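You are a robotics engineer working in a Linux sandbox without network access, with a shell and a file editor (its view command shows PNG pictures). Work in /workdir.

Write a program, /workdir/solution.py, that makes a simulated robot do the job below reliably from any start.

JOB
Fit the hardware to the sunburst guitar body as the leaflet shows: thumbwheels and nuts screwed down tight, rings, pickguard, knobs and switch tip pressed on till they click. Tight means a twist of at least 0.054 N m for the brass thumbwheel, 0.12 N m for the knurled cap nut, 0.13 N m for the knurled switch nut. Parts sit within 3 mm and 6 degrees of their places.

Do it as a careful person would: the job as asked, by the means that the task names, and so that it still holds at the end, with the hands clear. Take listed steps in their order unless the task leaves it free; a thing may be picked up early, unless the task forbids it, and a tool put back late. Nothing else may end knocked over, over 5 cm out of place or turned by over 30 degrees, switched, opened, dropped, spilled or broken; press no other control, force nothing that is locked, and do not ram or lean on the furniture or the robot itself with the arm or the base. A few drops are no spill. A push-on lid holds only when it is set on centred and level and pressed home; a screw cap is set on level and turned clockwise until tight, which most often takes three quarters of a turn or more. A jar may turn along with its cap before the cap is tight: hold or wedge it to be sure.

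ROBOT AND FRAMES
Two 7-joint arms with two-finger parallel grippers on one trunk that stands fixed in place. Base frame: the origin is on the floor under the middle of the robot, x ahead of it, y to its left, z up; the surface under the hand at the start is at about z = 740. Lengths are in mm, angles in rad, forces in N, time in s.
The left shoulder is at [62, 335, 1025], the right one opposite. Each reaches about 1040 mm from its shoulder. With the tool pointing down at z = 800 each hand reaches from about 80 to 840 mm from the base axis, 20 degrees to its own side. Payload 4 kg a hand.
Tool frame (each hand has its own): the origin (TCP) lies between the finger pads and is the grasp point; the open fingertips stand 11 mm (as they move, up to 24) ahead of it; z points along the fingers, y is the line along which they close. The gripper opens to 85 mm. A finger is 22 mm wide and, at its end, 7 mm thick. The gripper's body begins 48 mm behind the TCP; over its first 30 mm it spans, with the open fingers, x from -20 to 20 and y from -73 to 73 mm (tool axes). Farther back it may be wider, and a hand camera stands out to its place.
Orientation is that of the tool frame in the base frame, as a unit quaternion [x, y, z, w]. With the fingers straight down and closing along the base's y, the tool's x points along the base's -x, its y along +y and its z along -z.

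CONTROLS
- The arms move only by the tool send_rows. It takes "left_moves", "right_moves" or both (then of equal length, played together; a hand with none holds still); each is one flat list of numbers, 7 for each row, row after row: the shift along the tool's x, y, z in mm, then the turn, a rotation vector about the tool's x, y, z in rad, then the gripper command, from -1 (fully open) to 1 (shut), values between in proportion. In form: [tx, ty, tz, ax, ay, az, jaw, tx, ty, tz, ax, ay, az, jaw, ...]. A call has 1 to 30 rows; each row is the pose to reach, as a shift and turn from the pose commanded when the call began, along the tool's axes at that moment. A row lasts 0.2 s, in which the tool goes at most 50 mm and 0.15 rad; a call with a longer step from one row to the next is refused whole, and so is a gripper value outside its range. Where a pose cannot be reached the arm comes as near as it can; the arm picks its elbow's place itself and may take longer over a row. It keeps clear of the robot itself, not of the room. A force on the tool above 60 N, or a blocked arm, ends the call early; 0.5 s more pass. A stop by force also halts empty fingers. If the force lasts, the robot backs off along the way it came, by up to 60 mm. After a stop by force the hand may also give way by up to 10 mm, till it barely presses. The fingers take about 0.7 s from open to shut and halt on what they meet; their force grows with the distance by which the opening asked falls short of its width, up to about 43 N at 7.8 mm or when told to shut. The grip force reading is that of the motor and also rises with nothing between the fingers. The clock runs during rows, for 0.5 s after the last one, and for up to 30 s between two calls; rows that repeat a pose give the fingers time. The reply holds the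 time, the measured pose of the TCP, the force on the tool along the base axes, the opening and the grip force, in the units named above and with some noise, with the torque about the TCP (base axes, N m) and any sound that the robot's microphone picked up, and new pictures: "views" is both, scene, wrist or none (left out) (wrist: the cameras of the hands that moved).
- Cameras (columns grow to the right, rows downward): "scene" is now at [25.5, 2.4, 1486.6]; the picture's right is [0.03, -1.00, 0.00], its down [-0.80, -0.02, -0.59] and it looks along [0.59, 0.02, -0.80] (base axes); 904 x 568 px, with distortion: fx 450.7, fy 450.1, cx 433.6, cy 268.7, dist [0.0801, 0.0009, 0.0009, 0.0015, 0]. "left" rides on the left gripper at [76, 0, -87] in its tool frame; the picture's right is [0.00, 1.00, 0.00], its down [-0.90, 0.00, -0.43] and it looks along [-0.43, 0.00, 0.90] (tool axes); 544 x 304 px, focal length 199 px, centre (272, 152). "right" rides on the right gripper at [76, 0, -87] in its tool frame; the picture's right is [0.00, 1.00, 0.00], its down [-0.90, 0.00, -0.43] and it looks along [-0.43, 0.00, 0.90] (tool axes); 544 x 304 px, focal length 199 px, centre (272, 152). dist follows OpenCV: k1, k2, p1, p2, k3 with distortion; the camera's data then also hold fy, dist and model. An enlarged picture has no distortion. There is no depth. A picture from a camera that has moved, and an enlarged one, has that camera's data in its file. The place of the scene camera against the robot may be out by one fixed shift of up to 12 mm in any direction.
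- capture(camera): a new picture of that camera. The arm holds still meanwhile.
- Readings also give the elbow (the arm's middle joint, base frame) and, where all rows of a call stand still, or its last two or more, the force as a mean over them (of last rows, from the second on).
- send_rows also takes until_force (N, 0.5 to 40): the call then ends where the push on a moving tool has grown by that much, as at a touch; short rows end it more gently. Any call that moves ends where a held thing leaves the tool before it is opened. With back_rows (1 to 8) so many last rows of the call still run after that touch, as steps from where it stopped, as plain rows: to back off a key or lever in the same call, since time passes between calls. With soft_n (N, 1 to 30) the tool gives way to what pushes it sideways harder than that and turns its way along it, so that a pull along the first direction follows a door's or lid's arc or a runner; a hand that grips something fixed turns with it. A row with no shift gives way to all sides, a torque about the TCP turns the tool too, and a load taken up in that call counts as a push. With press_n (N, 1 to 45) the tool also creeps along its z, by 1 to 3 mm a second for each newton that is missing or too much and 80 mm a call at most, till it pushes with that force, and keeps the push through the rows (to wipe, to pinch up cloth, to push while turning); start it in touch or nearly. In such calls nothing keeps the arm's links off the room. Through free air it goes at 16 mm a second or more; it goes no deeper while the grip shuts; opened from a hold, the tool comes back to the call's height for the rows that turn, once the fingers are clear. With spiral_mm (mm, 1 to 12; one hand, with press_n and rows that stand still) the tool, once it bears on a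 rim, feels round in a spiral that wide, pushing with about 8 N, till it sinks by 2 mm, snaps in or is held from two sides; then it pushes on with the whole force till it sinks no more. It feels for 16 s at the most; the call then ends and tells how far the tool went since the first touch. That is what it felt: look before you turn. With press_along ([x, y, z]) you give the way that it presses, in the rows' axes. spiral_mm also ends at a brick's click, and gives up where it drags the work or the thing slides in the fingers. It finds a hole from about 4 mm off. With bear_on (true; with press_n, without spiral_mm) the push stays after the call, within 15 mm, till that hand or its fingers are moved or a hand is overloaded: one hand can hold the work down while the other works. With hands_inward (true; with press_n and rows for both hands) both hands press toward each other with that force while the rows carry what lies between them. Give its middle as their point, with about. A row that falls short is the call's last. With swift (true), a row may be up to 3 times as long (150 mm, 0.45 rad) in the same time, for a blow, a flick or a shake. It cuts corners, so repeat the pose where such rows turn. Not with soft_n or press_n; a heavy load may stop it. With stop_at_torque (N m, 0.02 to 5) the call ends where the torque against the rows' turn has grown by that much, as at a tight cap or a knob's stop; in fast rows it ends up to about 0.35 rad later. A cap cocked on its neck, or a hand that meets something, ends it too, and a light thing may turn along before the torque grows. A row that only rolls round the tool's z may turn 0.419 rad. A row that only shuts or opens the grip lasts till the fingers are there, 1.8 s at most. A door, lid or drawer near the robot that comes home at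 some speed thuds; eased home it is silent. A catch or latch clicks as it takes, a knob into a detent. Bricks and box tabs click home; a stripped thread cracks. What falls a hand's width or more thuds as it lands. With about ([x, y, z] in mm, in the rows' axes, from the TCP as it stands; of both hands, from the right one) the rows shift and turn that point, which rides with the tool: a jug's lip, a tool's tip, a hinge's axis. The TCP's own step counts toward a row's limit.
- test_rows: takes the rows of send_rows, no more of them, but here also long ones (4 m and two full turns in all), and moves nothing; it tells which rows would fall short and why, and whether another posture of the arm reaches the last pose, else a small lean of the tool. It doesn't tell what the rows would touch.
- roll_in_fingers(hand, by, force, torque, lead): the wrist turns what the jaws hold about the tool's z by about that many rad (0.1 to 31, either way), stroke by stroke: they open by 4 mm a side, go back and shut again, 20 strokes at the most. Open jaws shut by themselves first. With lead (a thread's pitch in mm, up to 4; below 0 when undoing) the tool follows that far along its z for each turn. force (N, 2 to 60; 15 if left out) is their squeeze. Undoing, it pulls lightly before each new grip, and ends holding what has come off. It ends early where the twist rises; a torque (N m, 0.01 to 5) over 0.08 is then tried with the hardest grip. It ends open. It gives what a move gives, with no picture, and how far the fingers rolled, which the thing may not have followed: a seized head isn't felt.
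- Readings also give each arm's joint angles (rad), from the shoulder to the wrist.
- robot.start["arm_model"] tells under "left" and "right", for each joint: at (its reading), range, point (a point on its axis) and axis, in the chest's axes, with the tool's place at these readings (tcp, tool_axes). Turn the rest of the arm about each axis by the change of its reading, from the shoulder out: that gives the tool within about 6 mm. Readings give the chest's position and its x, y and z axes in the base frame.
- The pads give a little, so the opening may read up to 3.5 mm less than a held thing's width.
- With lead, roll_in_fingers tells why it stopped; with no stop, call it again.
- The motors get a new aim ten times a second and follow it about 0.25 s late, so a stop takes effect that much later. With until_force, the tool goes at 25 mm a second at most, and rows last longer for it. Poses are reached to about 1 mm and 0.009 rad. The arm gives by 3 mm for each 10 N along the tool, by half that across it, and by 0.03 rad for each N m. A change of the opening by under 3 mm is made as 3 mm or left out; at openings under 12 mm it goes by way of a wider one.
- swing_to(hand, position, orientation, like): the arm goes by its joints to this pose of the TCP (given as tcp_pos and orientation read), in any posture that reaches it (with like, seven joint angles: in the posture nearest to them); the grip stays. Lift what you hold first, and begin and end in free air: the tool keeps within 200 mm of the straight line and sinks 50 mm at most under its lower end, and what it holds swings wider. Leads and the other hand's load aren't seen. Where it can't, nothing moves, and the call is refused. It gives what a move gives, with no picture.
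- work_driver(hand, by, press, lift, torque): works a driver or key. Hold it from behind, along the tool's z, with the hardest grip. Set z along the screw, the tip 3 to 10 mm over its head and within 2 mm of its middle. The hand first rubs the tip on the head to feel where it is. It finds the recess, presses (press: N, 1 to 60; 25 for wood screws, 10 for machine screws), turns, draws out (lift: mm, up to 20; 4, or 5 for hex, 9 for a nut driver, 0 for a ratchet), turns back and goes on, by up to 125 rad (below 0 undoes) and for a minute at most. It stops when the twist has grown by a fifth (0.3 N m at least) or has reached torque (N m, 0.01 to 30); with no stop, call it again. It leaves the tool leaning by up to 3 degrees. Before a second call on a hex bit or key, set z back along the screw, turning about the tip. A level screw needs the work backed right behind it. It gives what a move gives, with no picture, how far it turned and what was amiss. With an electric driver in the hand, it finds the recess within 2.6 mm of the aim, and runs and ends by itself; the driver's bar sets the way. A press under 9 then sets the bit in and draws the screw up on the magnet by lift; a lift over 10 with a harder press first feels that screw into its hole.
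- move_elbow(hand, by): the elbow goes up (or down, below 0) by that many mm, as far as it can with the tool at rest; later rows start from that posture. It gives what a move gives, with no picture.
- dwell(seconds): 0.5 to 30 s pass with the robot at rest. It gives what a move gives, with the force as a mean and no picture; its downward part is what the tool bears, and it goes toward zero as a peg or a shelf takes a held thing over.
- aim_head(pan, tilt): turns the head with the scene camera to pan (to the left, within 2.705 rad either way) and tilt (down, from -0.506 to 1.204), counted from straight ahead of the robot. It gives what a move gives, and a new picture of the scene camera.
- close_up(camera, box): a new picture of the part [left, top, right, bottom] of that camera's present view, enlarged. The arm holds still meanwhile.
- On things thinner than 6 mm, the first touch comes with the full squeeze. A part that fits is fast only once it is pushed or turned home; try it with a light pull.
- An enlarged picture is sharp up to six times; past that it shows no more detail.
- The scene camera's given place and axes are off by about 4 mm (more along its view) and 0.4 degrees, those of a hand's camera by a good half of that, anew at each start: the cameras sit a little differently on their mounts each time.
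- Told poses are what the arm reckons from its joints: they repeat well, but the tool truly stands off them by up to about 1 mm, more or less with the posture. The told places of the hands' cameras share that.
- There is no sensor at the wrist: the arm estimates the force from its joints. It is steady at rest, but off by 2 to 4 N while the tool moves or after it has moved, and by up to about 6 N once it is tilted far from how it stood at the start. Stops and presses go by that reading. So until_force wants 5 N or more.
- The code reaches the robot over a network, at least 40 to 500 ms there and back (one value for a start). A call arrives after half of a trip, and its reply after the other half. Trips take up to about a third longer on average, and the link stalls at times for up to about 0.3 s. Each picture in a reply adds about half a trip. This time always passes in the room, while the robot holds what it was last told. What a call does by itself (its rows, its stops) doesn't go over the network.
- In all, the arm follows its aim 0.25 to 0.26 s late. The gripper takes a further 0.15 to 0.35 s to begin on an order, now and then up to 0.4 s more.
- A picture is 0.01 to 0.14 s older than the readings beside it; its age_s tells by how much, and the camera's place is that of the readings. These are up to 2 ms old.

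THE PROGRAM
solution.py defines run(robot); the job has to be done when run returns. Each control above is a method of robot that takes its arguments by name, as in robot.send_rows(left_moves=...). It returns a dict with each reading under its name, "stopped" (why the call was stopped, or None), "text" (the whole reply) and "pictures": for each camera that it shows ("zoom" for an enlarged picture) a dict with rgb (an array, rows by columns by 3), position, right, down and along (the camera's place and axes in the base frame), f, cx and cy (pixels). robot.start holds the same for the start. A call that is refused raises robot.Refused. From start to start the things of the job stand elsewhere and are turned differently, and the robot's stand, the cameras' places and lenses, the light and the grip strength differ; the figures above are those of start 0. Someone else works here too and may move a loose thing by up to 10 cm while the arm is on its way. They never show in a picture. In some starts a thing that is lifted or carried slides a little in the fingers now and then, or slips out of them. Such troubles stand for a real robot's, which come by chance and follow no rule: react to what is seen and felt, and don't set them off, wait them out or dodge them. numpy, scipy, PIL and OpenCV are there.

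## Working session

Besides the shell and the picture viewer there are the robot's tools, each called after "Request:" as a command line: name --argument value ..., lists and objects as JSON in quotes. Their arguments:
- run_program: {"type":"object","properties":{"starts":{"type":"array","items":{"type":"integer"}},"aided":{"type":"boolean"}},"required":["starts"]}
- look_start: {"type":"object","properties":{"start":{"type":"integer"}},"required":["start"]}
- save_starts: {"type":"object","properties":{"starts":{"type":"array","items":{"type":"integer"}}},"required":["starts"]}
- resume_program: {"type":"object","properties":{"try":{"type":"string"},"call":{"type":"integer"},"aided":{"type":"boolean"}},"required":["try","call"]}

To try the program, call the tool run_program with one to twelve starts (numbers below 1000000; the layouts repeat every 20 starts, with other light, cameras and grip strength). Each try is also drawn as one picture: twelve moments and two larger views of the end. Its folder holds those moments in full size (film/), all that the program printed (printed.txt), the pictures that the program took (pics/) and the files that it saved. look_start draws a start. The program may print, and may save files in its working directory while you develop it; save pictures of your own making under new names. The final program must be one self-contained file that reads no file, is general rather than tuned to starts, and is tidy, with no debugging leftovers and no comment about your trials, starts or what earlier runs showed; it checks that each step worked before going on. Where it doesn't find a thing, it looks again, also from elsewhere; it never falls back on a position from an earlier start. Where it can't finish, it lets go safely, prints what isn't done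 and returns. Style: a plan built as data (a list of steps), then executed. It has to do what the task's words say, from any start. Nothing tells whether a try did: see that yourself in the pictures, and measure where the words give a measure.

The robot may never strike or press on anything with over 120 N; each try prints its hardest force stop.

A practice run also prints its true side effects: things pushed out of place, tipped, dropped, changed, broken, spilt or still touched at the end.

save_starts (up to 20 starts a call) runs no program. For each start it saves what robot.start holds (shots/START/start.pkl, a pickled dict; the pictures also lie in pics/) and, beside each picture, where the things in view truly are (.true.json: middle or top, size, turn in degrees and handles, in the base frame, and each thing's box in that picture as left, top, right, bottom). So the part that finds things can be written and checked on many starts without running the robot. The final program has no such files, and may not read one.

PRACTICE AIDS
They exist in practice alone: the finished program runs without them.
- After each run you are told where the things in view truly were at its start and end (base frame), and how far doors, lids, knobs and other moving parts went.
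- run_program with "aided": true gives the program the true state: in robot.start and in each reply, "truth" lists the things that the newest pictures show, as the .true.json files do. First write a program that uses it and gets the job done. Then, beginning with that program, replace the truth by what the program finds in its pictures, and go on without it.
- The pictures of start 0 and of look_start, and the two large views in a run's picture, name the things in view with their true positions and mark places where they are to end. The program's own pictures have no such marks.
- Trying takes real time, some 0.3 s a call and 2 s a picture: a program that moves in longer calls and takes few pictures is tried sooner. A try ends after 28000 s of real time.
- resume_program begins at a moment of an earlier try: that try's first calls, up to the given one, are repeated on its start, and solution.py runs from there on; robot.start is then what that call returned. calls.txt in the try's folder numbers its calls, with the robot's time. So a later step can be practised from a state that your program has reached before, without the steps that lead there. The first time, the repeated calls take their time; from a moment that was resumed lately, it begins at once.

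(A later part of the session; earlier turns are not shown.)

```bash
cd /workdir; ls; ls dev dev/src; wc -l dev/src/*.py; cat dev/build.sh dev/r.sh dev/step.sh
```

```text
dev
pics
runs
shots
solution.py
start0
dev:
arm0.py
build.sh
cal.py
exp_head.py
fit0.py
last.sh
lib0.py
load.py
measure_body.py
measure_parts.py
mk_setup.py
pk.py
r.sh
runview.py
s_none.py
s_reach.py
s_sub.py
s_watch.py
sheet.py
src
step.sh
t_parts.py
t_plan.py
t_reach.py
t_reach2.py
t_scene.py
t_start.py
t_tray.py
t_why.py
tail.py
truth.py
tune.py
wheelz.py

dev/src:
00_head.py
10_view.py
20_fit.py
30_parts.py
40_locate.py
50_survey.py
60_arm.py
70_grasp.py
80_cell.py
90_job.py
   73 dev/src/00_head.py
   68 dev/src/10_view.py
  158 dev/src/20_fit.py
  101 dev/src/30_parts.py
   66 dev/src/40_locate.py
  169 dev/src/50_survey.py
  218 dev/src/60_arm.py
  110 dev/src/70_grasp.py
  136 dev/src/80_cell.py
  356 dev/src/90_job.py
 1455 total
#!/bin/bash
# build.sh [setup.py]: dev build with tail; without argument the final build
cd /workdir/dev
if [ -n "$1" ]; then cat src/*.py tail.py $1 > ../solution.py; else cat src/*.py > ../solution.py; fi
python3 -m py_compile ../solution.py && wc -l ../solution.py; rm -rf ../__pycache__
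#!/bin/bash
cd /workdir/dev; export OMP_NUM_THREADS=1; PYTHONPATH=/workdir/dev:$PYTHONPATH python3 "$@"
#!/bin/bash
# step.sh run pattern [n]: log lines of the step
awk -v p="$2" '/ STEP /{on=($0 ~ p)} on' /workdir/runs/$1/log.txt | head -${3:-14} | cut -c1-${4:-165}
```

```bash
cd /workdir; cat dev/src/00_head.py dev/src/10_view.py dev/src/20_fit.py
```

```text
import re
from collections import Counter, namedtuple
from functools import lru_cache
from itertools import product

import cv2
import numpy as np
from scipy.optimize import least_squares
from scipy.spatial.transform import Rotation

UP = np.array([0.0, 0.0, 1.0])
TABLE = 740.0


# ---------------------------------------------------------------- geometry

def unit(v):
    v = np.asarray(v, float)
    return v / (np.linalg.norm(v, axis=-1, keepdims=True) + 1e-12)


def dot(a, b):
    return (a * b).sum(-1)


def square(v, axis):
    """The direction nearest to v that is square to the axis."""
    return unit(v - axis * dot(v, axis)[..., None])


def frame(shift=(0, 0, 0), turn=(0, 0, 0)):
    """A 4 x 4 pose from a shift and a rotation vector."""
    pose = np.eye(4)
    pose[:3, :3] = cv2.Rodrigues(np.array(turn, float))[0]
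    pose[:3, 3] = shift
    return pose


def spin(angle):
    return frame(turn=(0, 0, angle))


def moved(pose, shift):
    return frame(shift) @ pose


def carry(pose, points):
    return np.asarray(points, float) @ pose[:3, :3].T + pose[:3, 3]


def inverse(pose):
    return np.linalg.inv(pose)


def turn_of(pose):
    return Rotation.from_matrix(pose[:3, :3]).as_rotvec()


def tilt_of(pose):
    return float(np.arccos(np.clip(pose[2, 2], -1, 1)))


def gap(a, b):
    """Distance and angle between two poses."""
    return np.linalg.norm(a[:3, 3] - b[:3, 3]), np.linalg.norm(turn_of(inverse(a) @ b))


def hull(points):
    """The convex outline of points as seen from above."""
    return cv2.convexHull(points[:, :2].astype(np.float32))[:, 0]


POINT_DOWN = frame(turn=(np.pi, 0, 0))


# ---------------------------------------------------------------- pictures

CAMERA_AT = (76.0, 0.0, -87.0)
EDGE_BINS = 8


class View:
    """A picture with its camera; tool and mount refine the place of a hand camera."""

    def __init__(self, picture, tool=None, mount=np.eye(4)):
        self.rgb = picture["rgb"]
        self.f = picture["f"]
        self.centre = np.array([picture["cx"], picture["cy"]]) - 0.5
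        axes = np.array([picture[k] for k in ("right", "down", "along")]).T
        origin = picture["position"] if tool is None else carry(tool, CAMERA_AT)
        self.told = frame(origin, Rotation.from_matrix(axes).as_rotvec())
        self.camera = self.told @ mount
        self.smooth = cv2.GaussianBlur(20 * np.sqrt(self.rgb.astype(np.float32) + 8), (0, 0), 0.8)

    def pixels(self, seen):
        """Pixels of points that are given in the camera's axes."""
        return seen[..., :2] / np.maximum(seen[..., 2:], 1.0) * self.f + self.centre

    def project(self, points):
        return self.pixels(carry(inverse(self.camera), points))

    def box_round(self, seen, margin):
        """The part of the picture that holds points, given in the camera's axes, with a margin in mm."""
        size = np.array(self.rgb.shape[1::-1])
        corners = np.vstack([self.pixels(seen + (k * margin, k * margin, 0)) for k in (-1, 1)])
        low, high = np.clip([corners.min(0), corners.max(0)], 0, size)
        half = np.maximum(high - low, size / 6) / 2
        middle = np.clip((low + high) / 2, half, size - half)
        return [int(round(v)) for v in (*(middle - half), *(middle + half))]

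    def covers(self, pixels, margin=3):
        return ((pixels > margin) & (pixels < np.array(self.rgb.shape[1::-1]) - 1 - margin)).all(-1)

    def sample(self, image, pixels):
        return cv2.remap(image, pixels.astype(np.float32), None, cv2.INTER_LINEAR, borderMode=cv2.BORDER_REPLICATE)

    def nearest_edges(self, pixels, normals, reach):
        """For each pixel, the offset along its normal to the likeliest edge, and that edge's weight."""
        offsets = np.arange(-reach - 1, reach + 1.01, 0.5)
        line = pixels[:, None] + offsets[:, None] * normals[:, None]
        along = normals[:, None, ::-1] * [1, -1]
        colours = sum(self.sample(self.smooth, line + k * along) for k in (-1.5, 0, 1.5)) / 3
        slope = np.linalg.norm(colours[:, 2:] - colours[:, :-2], axis=2)
        before, here, after = slope[:, :-2], slope[:, 1:-1], slope[:, 2:]
        peaks = here * (here >= before) * (here > after)
        offsets = offsets[2:-2]
        best = np.arange(len(pixels)), (np.sqrt(peaks) * np.exp(-(offsets / reach) ** 2)).argmax(1)
        bend = np.minimum(before[best] - 2 * here[best] + after[best], -1e-6)
        offset = offsets[best[1]] + np.clip(0.25 * (before[best] - after[best]) / bend, -0.5, 0.5)
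        return offset, peaks[best] ** 2 / (peaks[best] ** 2 + 25) * self.covers(pixels)

    def edge_maps(self, scale):
        """Edge strength of the shrunk picture, one map for each direction of the normal."""
        small = cv2.resize(self.smooth, None, fx=scale, fy=scale, interpolation=cv2.INTER_AREA)
        gx, gy = (cv2.Sobel(small, cv2.CV_32F, dx, 1 - dx) / 8 for dx in (1, 0))
        total = np.sqrt((gx ** 2 + gy ** 2).sum(2)) + 1e-3
        maps = []
        for angle in np.arange(EDGE_BINS) * np.pi / EDGE_BINS:
            slope = np.linalg.norm(gx * np.cos(angle) + gy * np.sin(angle), axis=2)
            maps.append(cv2.GaussianBlur((slope / total) ** 6 * slope / (slope + 6), (0, 0), 1.0))
        return np.array(maps, np.float32)


# ---------------------------------------------------------------- edge models
# A model is an array of edge samples: point, tangent, the normals of the two faces
# that meet there, and a flag for a mere limb of a round face.

def rim(core, spacing, step):
    """Feet on a convex core outline with their outward normals, and which of them lie on a bend."""
    core = np.array(core, float)
    if len(core) == 1:
        angles = np.arange(0, 2 * np.pi - 1e-6, step / 2)
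        return np.repeat(core, len(angles), 0), angles, np.full(len(angles), step / 2)
    samples = []
    for a, b, c in zip(core, np.roll(core, -1, 0), np.roll(core, -2, 0)):
        out, onward = (np.arctan2(-v[0], v[1]) for v in (b - a, c - b))
        count = max(1, round(np.linalg.norm(b - a) / spacing))
        samples += [(*(a + (b - a) * (i + 0.5) / count), out, 0) for i in range(count)]
        bend = (onward - out) % (2 * np.pi)
        count = max(1, round(bend / step / 2))
        samples += [(*b, out + bend * (i + 0.5) / count, bend / count) for i in range(count)]
    samples = np.array(samples)
    return samples[:, :2], samples[:, 2], samples[:, 3]


def swept(core, profile, spacing=3.0, step=np.pi / 12):
    """Edges of the solid whose section at each (radius, height) is the core grown by that radius.

    The profile runs with the solid on its left; its first and last points only give the end faces.
    """
    feet, angles, bends = rim(core, spacing, step)
    profile = np.array(profile, float)
    runs = unit(np.diff(profile, axis=0))

    def lifted(r, z, turn=0.0):
        return np.c_[r * np.cos(angles + turn), r * np.sin(angles + turn), np.full(len(angles), z)]

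    base, edges = np.c_[feet, np.zeros(len(feet))], []
    for i in range(1, len(profile) - 1):
        faces = [lifted(dz, -dr) for dr, dz in runs[i - 1:i + 1]]
        edges.append(np.c_[base + lifted(*profile[i]), lifted(1, 0, np.pi / 2), faces[0], faces[1], 0 * angles])
        if i < len(profile) - 2:
            (dr, dz), count = runs[i], int(np.linalg.norm(profile[i + 1] - profile[i]) / spacing * 2)
            for k in (np.arange(count) + 0.5) / max(count, 1):
                point = base + lifted(*(profile[i] + k * (profile[i + 1] - profile[i])))
                sides = [lifted(dz, -dr, turn) for turn in (-bends / 2, bends / 2)]
                edges.append(np.c_[point, lifted(dr, dz), sides[0], sides[1], 1 + 0 * angles][bends > 0])
    return np.vstack(edges)


def marking(core, radius, z, facing=1, spacing=3.0, step=np.pi / 4):
    """The outline of a hole or patch on a face that looks up (1) or down (-1)."""
    edges = swept(core, [(radius + 1, z), (radius, z), (radius - 1, z)], spacing, step)
    edges[:, [8, 11]] = facing
    return edges


def box(x, y):
    return [(x, -y), (x, y), (-x, y), (-x, -y)]


def posed_edges(edges, pose):
    vectors = edges[:, 3:12].reshape(-1, 3) @ pose[:3, :3].T
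    return np.c_[carry(pose, edges[:, :3]), vectors.reshape(-1, 9), edges[:, 12]]


def in_sight(edges, seen):
    """The edge samples that show when the model stands at pose seen in a camera's axes."""
    to_eye = inverse(seen)[:3, 3] - edges[:, :3]
    first, second = ((edges[:, i:i + 3] * to_eye).sum(1) > 0 for i in (6, 9))
    return edges[np.where(edges[:, 12] > 0, first != second, first | second)]


def drawn(edges, seen, view):
    """Pixels of edge samples and their normals in the picture."""
    pixels = view.pixels(carry(seen, edges[:, :3]))
    along = unit(view.pixels(carry(seen, edges[:, :3] + 0.1 * edges[:, 3:6])) - pixels)
    return pixels, along[:, ::-1] * [-1, 1]


# ---------------------------------------------------------------- fitting models to pictures

def refine(edges, views, stand, spread, reaches=(8, 5, 3, 2, 2)):
    """Fit the numbers x that lay the model on the pictures' edges.

    stand(x) gives the model's pose in each view's camera axes; x is expected within spread of zero.
    Returns x and the share of the model's edges that the pictures bear out.
    """
    spread = np.array(spread, float)
    x = np.zeros(len(spread))
    for reach in reaches:
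        found = []
        for view, seen in zip(views, stand(x)):
            shown = in_sight(edges, seen)
            pixels, normals = drawn(shown, seen, view)
            inside = view.covers(pixels)
            if inside.sum() < 10:
                return x, 0.0
            pixels, normals = pixels[inside], normals[inside]
            offsets, weights = view.nearest_edges(pixels, normals, reach)
            found.append((shown[inside, :3], pixels + offsets[:, None] * normals, normals, weights))

        def misses(at):
            return np.concatenate([((view.pixels(carry(seen, points)) - goals) * across).sum(1)
                                   for view, seen, (points, goals, across, _) in zip(views, stand(at), found)])

        weights, miss = np.concatenate([f[3] for f in found]), misses(x)
        slopes = np.array([misses(x + 1e-3 * change) - miss for change in np.diag(spread)]).T * 1e3
        step = np.zeros(len(x))
        for _ in range(5):
            trust = weights / (1 + ((miss + slopes @ step) / max(0.6, reach / 4)) ** 2)
            normal = slopes.T @ (slopes * trust[:, None]) + 4 * np.eye(len(x))
            step = np.linalg.solve(normal, -slopes.T @ (trust * miss) - 4 * x / spread)
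        x = x + step * spread
    return x, float(np.mean(weights * np.exp(-((miss + slopes @ step) / 1.5) ** 2)))


def settle(edges, views, pose, spread, reaches=(8, 5, 3, 2, 2)):
    """The pose near the given one, by spread along and about its own axes, that fits best."""
    seen = [inverse(view.camera) @ pose for view in views]
    x, support = refine(edges, views, lambda x: [s @ frame(x[:3], x[3:]) for s in seen], spread, reaches)
    return pose @ frame(x[:3], x[3:]), support


def lattice(reach, step, rises=(0,)):
    """Level shifts within reach, at each of the rises."""
    marks = np.arange(-(reach // step), reach // step + 1) * step
    return np.array([(x, y, z) for x in marks for y in marks if np.hypot(x, y) <= reach for z in rises], float)


def scan(edges, view, poses, shifts, grain):
    """How much edge the picture, seen at about grain mm a pixel, has under each pose with each shift."""
    back = inverse(view.camera)
    depth = np.clip(carry(back @ poses[0], edges[:, :3])[:, 2].mean(), 100, None)
    scale = min(1.0, depth / view.f / grain)
    maps = np.pad(view.edge_maps(scale), ((0, 0), (1, 1), (0, 0)))
    rows, stack = maps.shape[1], np.vstack(maps)
    steps = (shifts @ back[:3, :3].T).T.astype(np.float32)[:, None]
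    cx, cy = ((view.centre + 0.5) * scale - 0.5).astype(np.float32)
    scores = np.zeros((len(poses), len(shifts)))
    for i, pose in enumerate(poses):
        shown = in_sight(edges, back @ pose)
        shown = shown[view.covers(view.pixels(carry(back @ pose, shown[:, :3])))]
        shown = shown[::len(shown) // min(400, max(90, 3000 // len(poses))) + 1]
        if len(shown) >= 10:
            normals = drawn(shown, back @ pose, view)[1]
            bins = np.round(np.arctan2(normals[:, 1], normals[:, 0]) / np.pi * EDGE_BINS) % EDGE_BINS
            x, y, z = carry(back @ pose, shown[:, :3]).T.astype(np.float32)[:, :, None] + steps
            zoom = np.float32(view.f * scale) / z
            down = np.clip(y * zoom + (cy + 1), 0, rows - 1) + (rows * bins[:, None]).astype(np.float32)
            scores[i] = cv2.remap(stack, x * zoom + cx, down, cv2.INTER_LINEAR).mean(0)
    return scores


def search(edges, views, poses, shifts, grain, spread, keep=1):
    """Try the poses with all shifts and settle the most promising. Returns the best pose and its support."""
    scores = sum(scan(edges, view, poses, shifts, grain) for view in views)
    starts = [moved(poses[i], shifts[scores[i].argmax()]) for i in np.argsort(-scores.max(1))[:keep]]
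    return max((settle(edges, views, start, spread) for start in starts), key=lambda fit: fit[1])
```

```bash
cd /workdir; cat dev/src/30_parts.py dev/src/40_locate.py
```

```text
# ---------------------------------------------------------------- the hardware

POINT = [(0, 0)]


class Kind:
    """One sort of part. Its frame has the origin in the middle of the underside; a long part lies along y."""

    def __init__(self, name, colour, core, profile, details=(), turns=2):
        self.name, self.colour = name, colour
        self.round = len(core) == 1
        self.yaw = 1e-6 if self.round else 0.05
        self.turns = [spin(angle) for angle in np.linspace(0, 2 * np.pi, 24 if self.round else turns, endpoint=False)]
        ends = [(profile[0][0] - 1, profile[0][1]), *profile, (profile[-1][0] - 1, profile[-1][1])]
        shell = swept(core, ends, 3.0 if self.round else 2.5)
        self.edges = np.vstack([shell, *details])
        self.shell = shell[:, :3]
        self.height = self.edges[:, 2].max()
        self.width = np.ptp(self.shell[np.abs(self.shell[:, 1]) <= 11, 0])
        radii, heights = np.transpose(profile)
        marks = np.linspace(0, heights[-1], 100)
        self.waist = marks[np.interp(marks, heights, radii) > radii.max() - 0.4][[0, -1]]

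    def footprint(self, pose):
        return hull(carry(pose, self.shell))

    def middle(self, pose):
        return carry(pose, (0, 0, self.height / 2))

    def levels(self, pose):
        """The heights of the part's lowest and highest point."""
        heights = carry(pose, self.edges[:, :3])[:, 2]
        return heights.min(), heights.max()


Part = namedtuple("Part", "kind pose")


def bores(places, radius, top=None):
    """The mouths of holes in a part's underside, and in its top if they go through."""
    return [marking([place], radius, z, facing, step=np.pi / 8)
            for place in places for z, facing in ((0, -1), (top, 1)) if z is not None]


SADDLES = [swept(np.add(box(2.15, 3.4), (0, y)), [(0, 9), (0.5, 9), (0.5, 13.2), (0, 13.2)])
           for y in np.linspace(-25.55, 25.55, 6)]
POLES = [marking([(x, y)], 2.5, 23.7) for x in (-8.55, 8.55) for y in np.linspace(-25.75, 25.75, 6)]
KNOB = POINT, [(12.45, 0), (12.45, 11.5), (11.4, 14.46)], bores(POINT, 3.3)

WHEEL = Kind("thumbwheel", "gold", POINT, [(9.35, 0), (9.35, 3.5), (8.96, 4)], bores(POINT, 2.77, 4))
TAIL = Kind("tailpiece", "pale", [(0, -41.8), (0, 41.8)], [(9.5, 0), (9.5, 10), (7.47, 12)],
            bores([(0, -41), (0, 41)], 3.35, 12))
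BRIDGE = Kind("bridge", "mixed", [(0, -38.2), (0, 38.2)], [(6.4, 0), (6.4, 8.5), (5.9, 9)],
              bores([(0, -37), (0, 37)], 2.75, 9) + SADDLES)
CAP = Kind("cap nut", "pale", POINT, [(7.1, 0), (7.8, 0.6), (7.8, 9.3), (6.45, 12)], 2 * bores(POINT, 3.4))
PICKUP = Kind("pickup", "dark", box(16, 32), [(3, 0), (3, 22), (1, 23.5)], [marking(box(15, 31.1), 0.5, 23.5)] + POLES)
RING = Kind("pickup ring", "pale", box(20.5, 41.5), [(3, 0), (3, 8)],
            [swept(box(18.25, 34.35), [(2.5, 8), (1.5, 8), (1.5, 0), (2.5, 0)], 2.5)])
GUARD = Kind("pickguard", "dark", [(16.8, -48.6), (16.7, 67.7), (3.1, 65), (-13.65, 33.7), (-21.25, -50.2),
                                   (-1.8, -61.15)], [(5, 0), (5, 3)], 2 * bores([(3, 46), (-7, -46)], 2.3, 3), turns=1)
BLACK = Kind("black knob", "dark", *KNOB)
GOLD = Kind("gold knob", "gold", *KNOB)
WASHER = Kind("switch washer", "pale", POINT, [(16.9, 0), (16.9, 1.6)], bores(POINT, 6.31, 1.6))
NUT = Kind("switch nut", "pale", POINT, [(9.35, 0), (9.35, 5.5), (8.96, 6)], bores(POINT, 6.26, 6))
TIP = Kind("switch tip", "amber", POINT, [(4.93, 0), (5.95, 10.3), (5.48, 14.7), (2.97, 16.9)], bores(POINT, 2.2))

PLAINEST_FIRST = [GUARD, RING, PICKUP, TAIL, BRIDGE, WASHER, GOLD, BLACK, WHEEL, NUT, CAP, TIP]
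ON_RESTS = [WHEEL, WASHER, NUT, GUARD]


# ---------------------------------------------------------------- the guitar body
# The body's frame has its origin on the table top midway between the pickup cavities, the tail toward +y.

def post(x, y, *profile):
    """Edges of a pin on the body, from its (radius, height over the body's face) corners."""
    corners = [(r, FACE + z) for r, z in profile]
    return swept([(x, y)], [(corners[0][0] + 1, corners[0][1]), *corners, (0, corners[-1][1])], step=np.pi / 8)


FACE = 45.0
STUDS = [(-41, 151), (41, 151)]
POSTS = [(-37, 101), (37, 101)]
POTS = [(-100.4, 177), (-113, 121), (-98, 65)]
PINS = [(-71, -3), (-81, -95)]
CAVITIES = [(0, 46.9), (0, -46.9)]
CAVITY_DEPTH = 11.0
SWITCH = (85.8, -115)
UPRIGHTS = {
    **{p: post(*p, (6.37, 1.1), (2.99, 1.1), (2.99, 19.3), (2.0, 20.9)) for p in STUDS},
    **{p: post(*p, (4.41, 0), (4.41, 2.2), (2.5, 2.2), (2.5, 19.2), (1.52, 20.9)) for p in POSTS},
    **{p: post(*p, (2.96, 2.1), (2.96, 11.85), (1.8, 13.1)) for p in POTS},
    **{p: post(*p, (4.37, 0), (4.37, 5.1), (1.98, 5.1), (1.98, 10.8), (1.1, 11.8)) for p in PINS},
    SWITCH: post(*SWITCH, (5.97, 1), (5.97, 9), (3, 9), (3, 15), (1.9, 15), (1.9, 25.1), (1.05, 26)),
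}
BODY_EDGES = np.vstack([*UPRIGHTS.values(),
                        *(marking(np.add(box(33.45, 17.57), p), 2, FACE, spacing=1.2) for p in CAVITIES)])
BODY_OUTLINE = [(0, 229), (100, 205), (142, 160), (148, 100), (102, -5), (126, -120), (118, -165), (93, -190),
                (45, -156), (-30, -156), (-42, -128), (-115, -128), (-120, -85), (-102, -5), (-148, 95),
                (-146, 160), (-100, 205)]


# ---------------------------------------------------------------- measuring with the hand cameras

def calibrate(views, body):
    """The camera's mount and the body's pose, from views taken with the wrist rolled differently."""
    guesses = [moved(body, rise * UP) @ spin(turn) for rise in (-6, -3, 0, 3, 6) for turn in (-0.02, 0, 0.02)]
    loose = [2, 2, 2, 0.005, 0.005, 0.01]
    singles = [search(BODY_EDGES, [view], guesses, lattice(32, 1.2), 0.9, loose, keep=3)[0] for view in views]
    marks = np.array([(x, y, FACE) for x in (-60, 60) for y in (-30, 100)])
    spread = np.array([3, 3, 3, 0.005, 0.005, 0.005, 20, 20, 0.05])

    def unpack(x):
        return frame(x[:3], x[3:6]), body @ frame((x[6], x[7], 0), (0, 0, x[8]))

    def stand(x):
        mount, pose = unpack(x)
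        return [inverse(view.told @ mount) @ pose for view in views]

    def misses(x):
        return np.concatenate([(carry(seen, marks) - carry(inverse(view.camera) @ single, marks)).ravel()
                               for view, seen, single in zip(views, stand(x), singles)] + [x / spread / 2])

    first = least_squares(misses, np.zeros(9), x_scale=spread).x
    more, support = refine(BODY_EDGES, views, lambda x: stand(first + x), spread, (5, 4, 3, 2, 2))
    return (*unpack(first + more), support)


def attitudes(kind, heading, upset):
    """Ways in which a loose part may lie: level (upset 0), leaning or on its side (1), or anyhow (2)."""
    if not kind.round:
        rolls = np.radians([(0,), (-30, -15, 0, 15, 30), range(-180, 180, 15)][upset])
        pitches = [(0,), (-0.16, 0, 0.16), (-0.32, -0.16, 0, 0.16, 0.32)][upset]
        return [spin(heading + turn) @ frame(turn=(pitch, 0, 0)) @ frame(turn=(0, roll, 0))
                for turn in np.radians(np.arange(-12, 13, 4)) for roll in rolls for pitch in pitches]
    ways = []
    for tilt in np.radians(np.arange(0, (1, 106, 181)[upset], 15)):
        count = max(1, round(24 * np.sin(tilt)))
        ways += [frame(turn=tilt * spin(2 * np.pi * i / count)[:3, 0]) for i in range(count)]
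    return ways


def locate(kind, views, place, heading, floors, upset):
    """The pose of a loose part that rests on one of the floors near place, and how well the pictures bear it out."""
    poses = [moved(way, np.r_[(place - kind.middle(way))[:2], TABLE - kind.levels(way)[0]])
             for way in attitudes(kind, heading, upset)]
    level = [pose for pose in poses if tilt_of(pose) < 0.01]
    grain = 0.7 if kind.round else 1.0
    shifts = lattice(20, 1.3 * grain, np.subtract(floors, TABLE))
    flat = search(kind.edges, views, level, shifts, grain, [1, 1, 0.3, 0.004, 0.004, kind.yaw], keep=2)
    free = search(kind.edges, views, poses, shifts, grain, [1, 1, 1, 0.12, 0.12, kind.yaw], keep=8)
    return flat if flat[1] > free[1] - 0.04 else free


def refit_held(kind, view, pose):
    """The pose of a part between the fingers, where it may have slid or pivoted from the given one.

    One picture tells depth poorly, so the part is taken to be at its old height unless that fits clearly worse.
    """
    pivot = frame((0, 0, kind.waist.mean()))
    pivoted = [pose @ pivot @ frame(turn=(a, 0, 0)) @ inverse(pivot) for a in np.radians(np.arange(-40, 41, 5))]
    stayed = search(kind.edges, [view], [pose], np.outer(np.arange(-2, 2.1, 0.25), pose[:3, 1]), 0.4,
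                    [0.3, 1, 0.02, 0.002, 0.005, kind.yaw / 3])
    slid = search(kind.edges, [view], pivoted, lattice(14, 0.8)[:, [2, 0, 1]] @ pose[:3, :3].T, 0.6,
                  [0.3, 1.5, 1, 0.08, 0.01, kind.yaw / 3], keep=4)
    return stayed if stayed[1] > slid[1] - 0.1 else slid
```

```bash
cd /workdir; cat dev/src/50_survey.py dev/src/60_arm.py
```

```text
# ---------------------------------------------------------------- the bench
# A chart is a raster over the bench in the body's frame. Its rows run along x, its columns along y.

GRAIN = 1.5
CHART = np.dstack(np.meshgrid(np.arange(-330, 420, GRAIN), np.arange(-780, 660, GRAIN), indexing="ij"))


def area(near, far, right, left):
    return [(near, right), (far, right), (far, left), (near, left)]


BENCH = area(-198, 331, -620, 549)
MAT = area(-163, 164, -210, 260)
BOARDS = [area(-153, 167, 280, 470), area(-153, 167, -410, -230)]
LEAFLET = area(182, 420, -184, 234)
TRAY = area(25, 331, -780, -517)
BOTTLES = area(148, 190, -780, -550)
CLOTH = area(-250, -10, -780, -565)
WALL = area(340, 420, -780, 660)
REST_RISE = 7.3


def patch(outline, grow=0.0):
    """The cells of a chart that an outline covers when it is grown by so many mm."""
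    cells = np.zeros(CHART.shape[:2], np.uint8)
    corners = [np.round((outline - CHART[0, 0])[:, ::-1] / GRAIN * 16).astype(np.int32)]
    cv2.fillPoly(cells, corners, 1, shift=4)
    cv2.polylines(cells, corners, True, 1, max(1, round(2 * grow / GRAIN)), shift=4)
    return cells > 0


def read_chart(chart, points):
    cells = np.clip((points[..., :2] - CHART[0, 0]) / GRAIN + 0.5, 0, np.subtract(chart.shape, 1)).astype(int)
    return chart[cells[..., 0], cells[..., 1]]


def relief_of(blocks, grow=0.0):
    """Heights over the table top of the furniture and of (outline, height, doubt) blocks, grown by doubt * grow."""
    relief = np.zeros(CHART.shape[:2], np.float32)
    slope = np.clip(3.1 * (CHART[..., 0] - LEAFLET[0][0] + 3 * grow), 0, 300)
    face = FACE - CAVITY_DEPTH * sum(patch(np.add(box(34.5 - grow, 18.5 - grow), place)) for place in CAVITIES)
    for outline, height, doubt in [(MAT, 2, 1), (BOARDS[0], 8, 1), (BOARDS[1], 8, 1), (BODY_OUTLINE, face, 2),
                                   (CLOTH, 30, 1), (TRAY, 42, 2), (BOTTLES, 100, 3), (LEAFLET, slope, 4),
                                   (WALL, 900, 3), *blocks]:
        relief = np.maximum(relief, patch(outline, doubt * grow) * np.float32(height))
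    return relief


FURNITURE = relief_of([])


# ---------------------------------------------------------------- finding things with the scene camera

def tints(view, stand, height):
    """Charts of redness, blueness and lightness, as a picture shows the level at that height over stand."""
    pixels = view.project(carry(stand, np.dstack([CHART, np.full(CHART.shape[:2], height)])))
    red, green, blue = np.log(view.sample(view.rgb, pixels) + np.float32(8)).transpose(2, 0, 1)
    return np.dstack([red - green, blue - green, (red + green + blue) / 3]), view.covers(pixels, 0)


def stencil(outline, band, hole=None):
    """Weights that average over an outline, and weights that average over a band round it and over its hole."""
    inner = patch(outline) if hole is None else patch(outline) & ~patch(hole)
    outer = patch(outline, band) & ~cv2.dilate(inner.astype(np.uint8), np.ones((3, 3))).astype(bool)
    reach = int((np.abs(outline).max() + band) / GRAIN) + 2
    window = tuple(slice(int(i) - reach, int(i) + reach + 1) for i in np.round(-CHART[0, 0] / GRAIN))
    return [(cells[window] / cells.sum()).astype(np.float32) for cells in (inner, outer)]


def best_match(inside, outside, stencils):
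    """The score, place and stencil number at which inside is high within the stencil and outside low round it."""
    matches = []
    for number, weights in enumerate(stencils):
        within, around = (cv2.matchTemplate(np.pad(chart.astype(np.float32), len(w) // 2), w, cv2.TM_CCORR)
                          for chart, w in zip((inside, outside), weights))
        score = within - around
        matches.append((score.max(), number, np.unravel_index(score.argmax(), score.shape)))
    score, number, cell = max(matches)
    return score, CHART[cell], number


def spot_body(view):
    """A rough pose of the body: it lies on its cork mat, the one large warm patch on the table."""
    ahead = frame((500, 0, TABLE))
    redness = tints(view, ahead, 10)[0][..., 0]
    warm = np.clip((redness - np.median(redness)) / 0.3, 0, 1)
    headings = np.radians(np.arange(-12, 13, 3))
    mat = np.c_[MAT, np.zeros(4)]
    _, place, number = best_match(warm, warm, [stencil(carry(spin(a), mat)[:, :2], 18) for a in headings])
    return ahead @ frame((*place, 0), (0, 0, headings[number]))


def ramp(chart, low, high):
    return np.clip((chart - low) / (high - low), 0, 1)


def evened(views, stand, height):
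    """The tints of the left and the right picture in one chart, relative to the bare table and boards."""
    chart = 0
    for view, half in zip(views, (CHART[..., 1] > 0, CHART[..., 1] <= 0)):
        tint, seen = tints(view, stand, height)
        green, blue = (np.median(tint[patch(BENCH) & (FURNITURE == level) & half & seen], 0) for level in (0, 8))
        chart = chart + (tint - (green + blue) / 2) * half[..., None]
    return chart


def changes(views, earlier, stand, height):
    """How much each cell at that height looks otherwise than it did in the earlier views."""
    change = cv2.blur(evened(views, stand, height) - evened(earlier, stand, height), (3, 3))
    return ramp(np.linalg.norm(change, axis=2), 0.2, 0.4)


def colour_charts(views, stand):
    """How much each cell looks like a thing of any colour or of each colour, and where large things fill it."""
    tint = evened(views, stand, 12)
    red, blue, light = tint.transpose(2, 0, 1)
    bare = ramp(red, 0.12, 0.06) * patch(BENCH)
    light = light - cv2.blur(light * bare, (61, 61)) / (cv2.blur(bare, (61, 61)) + 1e-3)
    cork = np.median(tint[(FURNITURE == 2) & (CHART[..., 0] < 0)], 0)
    off_cork = np.linalg.norm((cv2.blur(tint, (3, 3)) - cork) * [1, 1, 0.15], axis=2)
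    tinted = ramp(red, 0.06, 0.15)
    gold = tinted * ramp(blue, -0.3, -0.55)
    dark = np.maximum(ramp(light, -0.55, -1.0), tinted * ramp(light, -0.15, -0.45) * ramp(blue, -0.3, -0.15))
    pale = np.maximum(tinted * ramp(light, -0.4, -0.1), ramp(light, 0.25, 0.5)) * ramp(blue, -0.38, -0.22)
    thing = np.max([tinted, dark, pale], 0) * np.maximum(ramp(off_cork, 0.12, 0.24), ~patch(MAT, 6))
    large = (thing > 0.5) | ~patch(BENCH, 10) | (FURNITURE > 32)
    large = cv2.morphologyEx(large.astype(np.uint8), cv2.MORPH_OPEN, cv2.getStructuringElement(2, (41, 41)))
    colours = {"gold": gold, "amber": gold * ramp(red, 0.35, 0.6), "dark": dark, "pale": pale,
               "mixed": np.maximum(gold, pale)}
    return thing, colours, cv2.dilate(large, np.ones((3, 3))) > 0


def spot_parts(views, earlier, stand, kinds, known):
    """One loose part for each of the kinds, with a rough level pose in the body's frame, apart from the known parts.

    What has changed since the earlier views counts for more, and on the body itself nothing else counts.
    """
    thing, colours, large = colour_charts(views, stand)
    face = patch(BODY_OUTLINE)
    thing = np.where(face, changes(views, earlier, stand, FACE + 5), thing * ~large)
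    novelty = np.where(face, 0.8, 0.6 + 0.4 * changes(views, earlier, stand, 12))

    def in_line(points, height):
        """The points at that height that the camera sees in line with the given ones."""
        camera = carry(inverse(stand), views[int(points[0, 1] <= 0)].camera[:3, 3])
        return (camera + (points - camera) * (height - camera[2]) / (points[:, 2:] - camera[2]))[:, :2]

    def charted(place):
        return FACE + 5 if read_chart(face, place) else 12

    for kind, pose in known:
        thing = thing * ~patch(hull(in_line(carry(pose, kind.edges[:, :3]), charted(pose[:3, 3]))), 6)
    found = []
    for kind in kinds:
        headings = np.radians(np.arange(0, 360 if kind is GUARD else 180, 30 if kind.round else 7.5))
        smear = [(0, 0, 0)] if kind.colour == "pale" or not kind.round else np.outer((-0.3, 0.3), (kind.height, 0, 0))
        outlines = [hull(carry(spin(heading), np.vstack([kind.shell + s for s in smear]))) for heading in headings]
        stencils = [stencil(outline, 7, 0.8 * outline if kind is RING else None) for outline in outlines]
        inside = thing * (0.4 + 0.6 * np.maximum(colours[kind.colour], face))
        _, place, number = best_match(novelty * inside, novelty * (0.6 * thing + 0.15 * (large & ~face)), stencils)
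        thing = thing * ~patch(outlines[number] + place, 4)
        floor = min(read_chart(FURNITURE, place), FACE)
        floor += REST_RISE * (floor == 8 and kind in ON_RESTS)
        height = floor + kind.height * (0.9 if len(smear) == 1 else 0.5)
        place = in_line(np.array([[*place, charted(place)]]), height)[0]
        found.append(Part(kind, frame((*place, floor), (0, 0, headings[number]))))
    return found


# ---------------------------------------------------------------- the gripper's shape

def fingertips(opening):
    """How far the fingertips stand ahead of the TCP."""
    return np.sqrt(57.5 ** 2 - (opening / 2 - 5.5) ** 2) - 33


def block(*ranges, spacing=25):
    marks = [np.linspace(a, b, int(np.ceil(abs(b - a) / spacing)) + 1) for a, b in ranges]
    return np.stack(np.meshgrid(*marks), -1).reshape(-1, 3)


HOUSING = np.vstack([
    block((-22, 22), (-75, 75), (-48, -73)), block((56, 104), (-32, 32), (-80, -124)),
    block((-58, -34), (-36, 36), (-86, -132)), block((30, 72), (-50, 50), (-132, -168)),
    [(50 * np.cos(a), 50 * np.sin(a), z) for a in np.arange(10) * np.pi / 5 for z in range(-110, -360, -45)]])


@lru_cache(maxsize=None)
def gripper_points(opening, play=0.0):
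    """Points on the gripper in its tool frame, with room for each finger to open by play."""
    return np.vstack([HOUSING, [(x, side * (opening / 2 + share * (thick + play)), fingertips(opening) - back)
                                for back, thick in ((0, 7.5), (6, 13), (20, 13), (39, 32)) for side in (-1, 1)
                                for share in (0, 0.33, 0.67, 1) for x in np.linspace(-11, 11, 5)]])


def clearance(poses, points, relief):
    """How far the points stay above the relief at each of the poses, given in the body's frame."""
    poses = np.asarray(poses, np.float32)
    spots = points.astype(np.float32) @ np.swapaxes(poses[..., :3, :3], -1, -2) + poses[..., None, :3, 3]
    return (spots[..., 2] - read_chart(relief, spots)).min(-1)


# ---------------------------------------------------------------- the arms

class Trouble(Exception):
    """Something went otherwise than planned."""


UPPER_ARM, FOREARM, HAND = 421.0, 314.0, 310.0
SPANS = np.array([270.0, 720.0])
ROLL = 2.6
WIDE_OPEN = 85.0
EASY_POSTURE = (-0.5, 0.16, 0.0, 1.67, 0.0, 1.31)

Load = namedtuple("Load", "kind pose width")


class Link:
    """The robot, with its latest readings and the sounds heard so far."""

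    def __init__(self, robot):
        self.robot, self.state, self.sounds = robot, robot.start, []

    def call(self, control, **arguments):
        try:
            reply = getattr(self.robot, control)(**arguments)
        except self.robot.Refused as refusal:
            raise Trouble(f"{control} was refused: {refusal}") from refusal
        self.state = {**self.state, **reply}
        self.sounds += re.findall(r"heard: (.*)", reply["text"])
        return reply

    def close_up(self, camera, box):
        return self.call("close_up", camera=camera, box=box)["pictures"]["zoom"]


class Arm:
    """One arm with its gripper and camera. Its roll is the last joint's angle, zero with the camera outward."""

    def __init__(self, link, name):
        self.link, self.name = link, name
        self.side = 1 if name == "left" else -1
        self.shoulder = np.add(link.state["chest position"], link.state["arm_model"][name]["point"][1])
        self.lens = View(link.state["pictures"][name], self.pose)
        self.eye = inverse(self.pose) @ self.lens.told
        self.mount = np.eye(4)
        self.opening = WIDE_OPEN
        self.load = None

    def reading(self, key):
        return self.link.state[f"{self.name}_{key}"]

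    @property
    def pose(self):
        return frame(self.reading("tcp_pos"), Rotation.from_quat(self.reading("orientation")).as_rotvec())

    @property
    def roll_now(self):
        joint = -self.side * self.reading("joint angles")[6]
        return joint + (self.roll(self.pose) - joint + np.pi) % (2 * np.pi) - np.pi

    def forearm(self, position, axis):
        """The span from shoulder to wrist, and the way the forearm points with the elbow up."""
        out = position - HAND * axis - self.shoulder
        span = np.linalg.norm(out, axis=-1)
        cos = np.clip((span ** 2 + FOREARM ** 2 - UPPER_ARM ** 2) / (2 * span * FOREARM), -1, 1)[..., None]
        return span, cos * unit(out) - np.sqrt(1 - cos ** 2) * square(UP, unit(out))

    def roll(self, poses):
        x, axis = poses[..., :3, 0], poses[..., :3, 2]
        ahead = square(self.forearm(poses[..., :3, 3], axis)[1], axis)
        return np.arctan2(dot(np.cross(x, ahead), axis), dot(x, ahead))

    def strain(self, poses):
        """How awkward tool poses are for this arm; infinite beyond its joints' range or near the other shoulder."""
        position, axis, roll = poses[..., :3, 3], poses[..., :3, 2], self.roll(poses)
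        span, forearm = self.forearm(position, axis)
        wrist = position - HAND * axis
        usable = ((span > SPANS[0] - 1) & (span < SPANS[1] + 1) & (np.abs(roll) < ROLL)
                  & (dot(forearm, axis) > -0.35) & (dot(axis, square(-UP, forearm)) > 0.2)
                  & ((wrist[..., 0] > 185) | (self.side * wrist[..., 1] > -200)))
        lean = np.arccos(np.clip(-axis[..., 2], -1, 1))
        cost = 0.8 * lean + np.maximum(span - 690, 0) / 200 + 0.015 * np.abs(roll - self.roll_now)
        return np.where(usable, cost, np.inf)

    def posed(self, position, roll, axis=-UP):
        """The tool's pose at a position, pointing as nearly along the axis as the arm's span allows."""
        out = position - self.shoulder
        far = np.linalg.norm(out)
        limits = np.arccos(np.clip((far ** 2 + HAND ** 2 - SPANS ** 2) / (2 * far * HAND), -1, 1))
        angle = np.clip(np.arccos(dot(axis, out) / far), *limits)
        axis = np.cos(angle) * unit(out) + np.sin(angle) * square(axis, unit(out))
        ahead = square(self.forearm(position, axis)[1], axis)
        x = np.cos(roll) * ahead + np.sin(roll) * np.cross(ahead, axis)
        return np.r_[np.c_[x, np.cross(axis, x), axis, position], [[0, 0, 0, 1]]]

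    def eased(self, pose):
        return self.posed(pose[:3, 3], np.clip(self.roll(pose), -ROLL - 0.2, ROLL + 0.2), pose[:3, 2])

    def path(self, stops):
        """Poses a row apart along straight lines through the stops."""
        poses, last = [], np.r_[self.pose[:3, 3], self.pose[:3, 2], self.roll_now]
        for stop in stops:
            first, last = last, np.r_[stop[:3, 3], stop[:3, 2], self.roll(stop)]

            def at(share):
                way = first + share * (last - first)
                return self.posed(way[:3], way[6], unit(way[3:6]))

            shares = np.linspace(0, 1, 25)
            fine = [at(share) for share in shares]
            rows = np.r_[0, np.cumsum([max(d / 42, t / 0.13, 1e-6) for d, t in map(gap, fine, fine[1:])])]
            poses += map(at, np.interp(np.linspace(0, rows[-1], int(rows[-1]) + 2)[1:], rows, shares))
        return poses

    def send(self, steps, **options):
        """Play rows of (shift, turn) in the tool's axes. Tells whether a harmless stop ended them early.

        A seventh number in a row sets the fingers' opening from there on.
        """
        rows = []
        for step in steps:
            self.opening = step[6] if len(step) > 6 else self.opening
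            rows += [float(v) for v in (*step[:6], 1 - 2 * self.opening / WIDE_OPEN)]
        stopped = self.link.call("send_rows", **{f"{self.name}_moves": rows}, **options)["stopped"]
        lost_touch = "left the tool" in (stopped or "")
        if self.load and (lost_touch or self.reading("gripper_width") < self.load.width - 6):
            name, self.load = self.load.kind.name, None
            raise Trouble(f"the {name} slipped from the fingers")
        if stopped and not options and not lost_touch:
            raise Trouble(stopped)
        return bool(stopped)

    def play(self, poses, **options):
        return self.send([(*step[:3, 3], *turn_of(step)) for step in inverse(self.pose) @ np.array(poses)], **options)

    def follow(self, poses):
        """Go along a path through free air and come to rest at its end."""
        poses = poses + poses[-1:] * 2
        for first in range(0, len(poses), 23):
            leg = poses[first:first + 23]
            self.play(leg)
            if gap(self.pose, leg[-1])[0] > 15:
                raise Trouble(f"the {self.name} arm fell short")

    def line(self, goal, pace, **options):
        """Go straight to a pose near by, at about pace mm a row."""
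        distance, angle = gap(self.pose, goal)
        count = min(28, int(max(distance / pace, angle / 0.06)) + 1)
        step = inverse(self.pose) @ goal
        shares = np.r_[np.arange(1, count + 1) / count, 1, 1]
        return self.send(shares[:, None] * np.r_[step[:3, 3], turn_of(step)], **options)

    def creep_to(self, goal, rises):
        """Come down to just over a pose in stages, taking out most of the joints' sideways error at each."""
        self.line(moved(goal, rises[0] * UP), 10)
        for rise in rises[1:]:
            error = (self.pose - goal)[:3, 3] * [1, 1, 0]
            self.line(moved(goal, rise * UP + 0.35 * error), 3)

    def rise(self, height):
        goal = self.eased(moved(self.pose, height * UP))
        if self.line(goal, 8):
            self.line(goal, 8)

    def unwind(self):
        """Bring the joints back to their easy posture, with the tool ending where it is."""
        if np.abs(np.subtract(self.reading("joint angles")[:6], EASY_POSTURE)).max() > 0.8:
            self.link.call("swing_to", hand=self.name, position=list(self.reading("tcp_pos")),
                           orientation=list(self.reading("orientation")),
                           like=[*EASY_POSTURE, float(-self.side * self.roll_now)])

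    def pulls_free(self):
        """Try with a light pull whether what the hand holds comes along."""
        start = self.pose
        return not self.line(moved(start, 14 * UP), 2.5, until_force=12) or gap(self.pose, start)[0] > 8

    def jaws(self, opening):
        self.send([(0, 0, 0, 0, 0, 0, opening)])

    def picture(self, points, margin):
        """A close-up of the points from the hand's camera."""
        box = self.lens.box_round(carry(inverse(self.pose @ self.eye), points), margin)
        picture = self.link.close_up(self.name, box)
        return View(picture, self.pose, self.mount)
```

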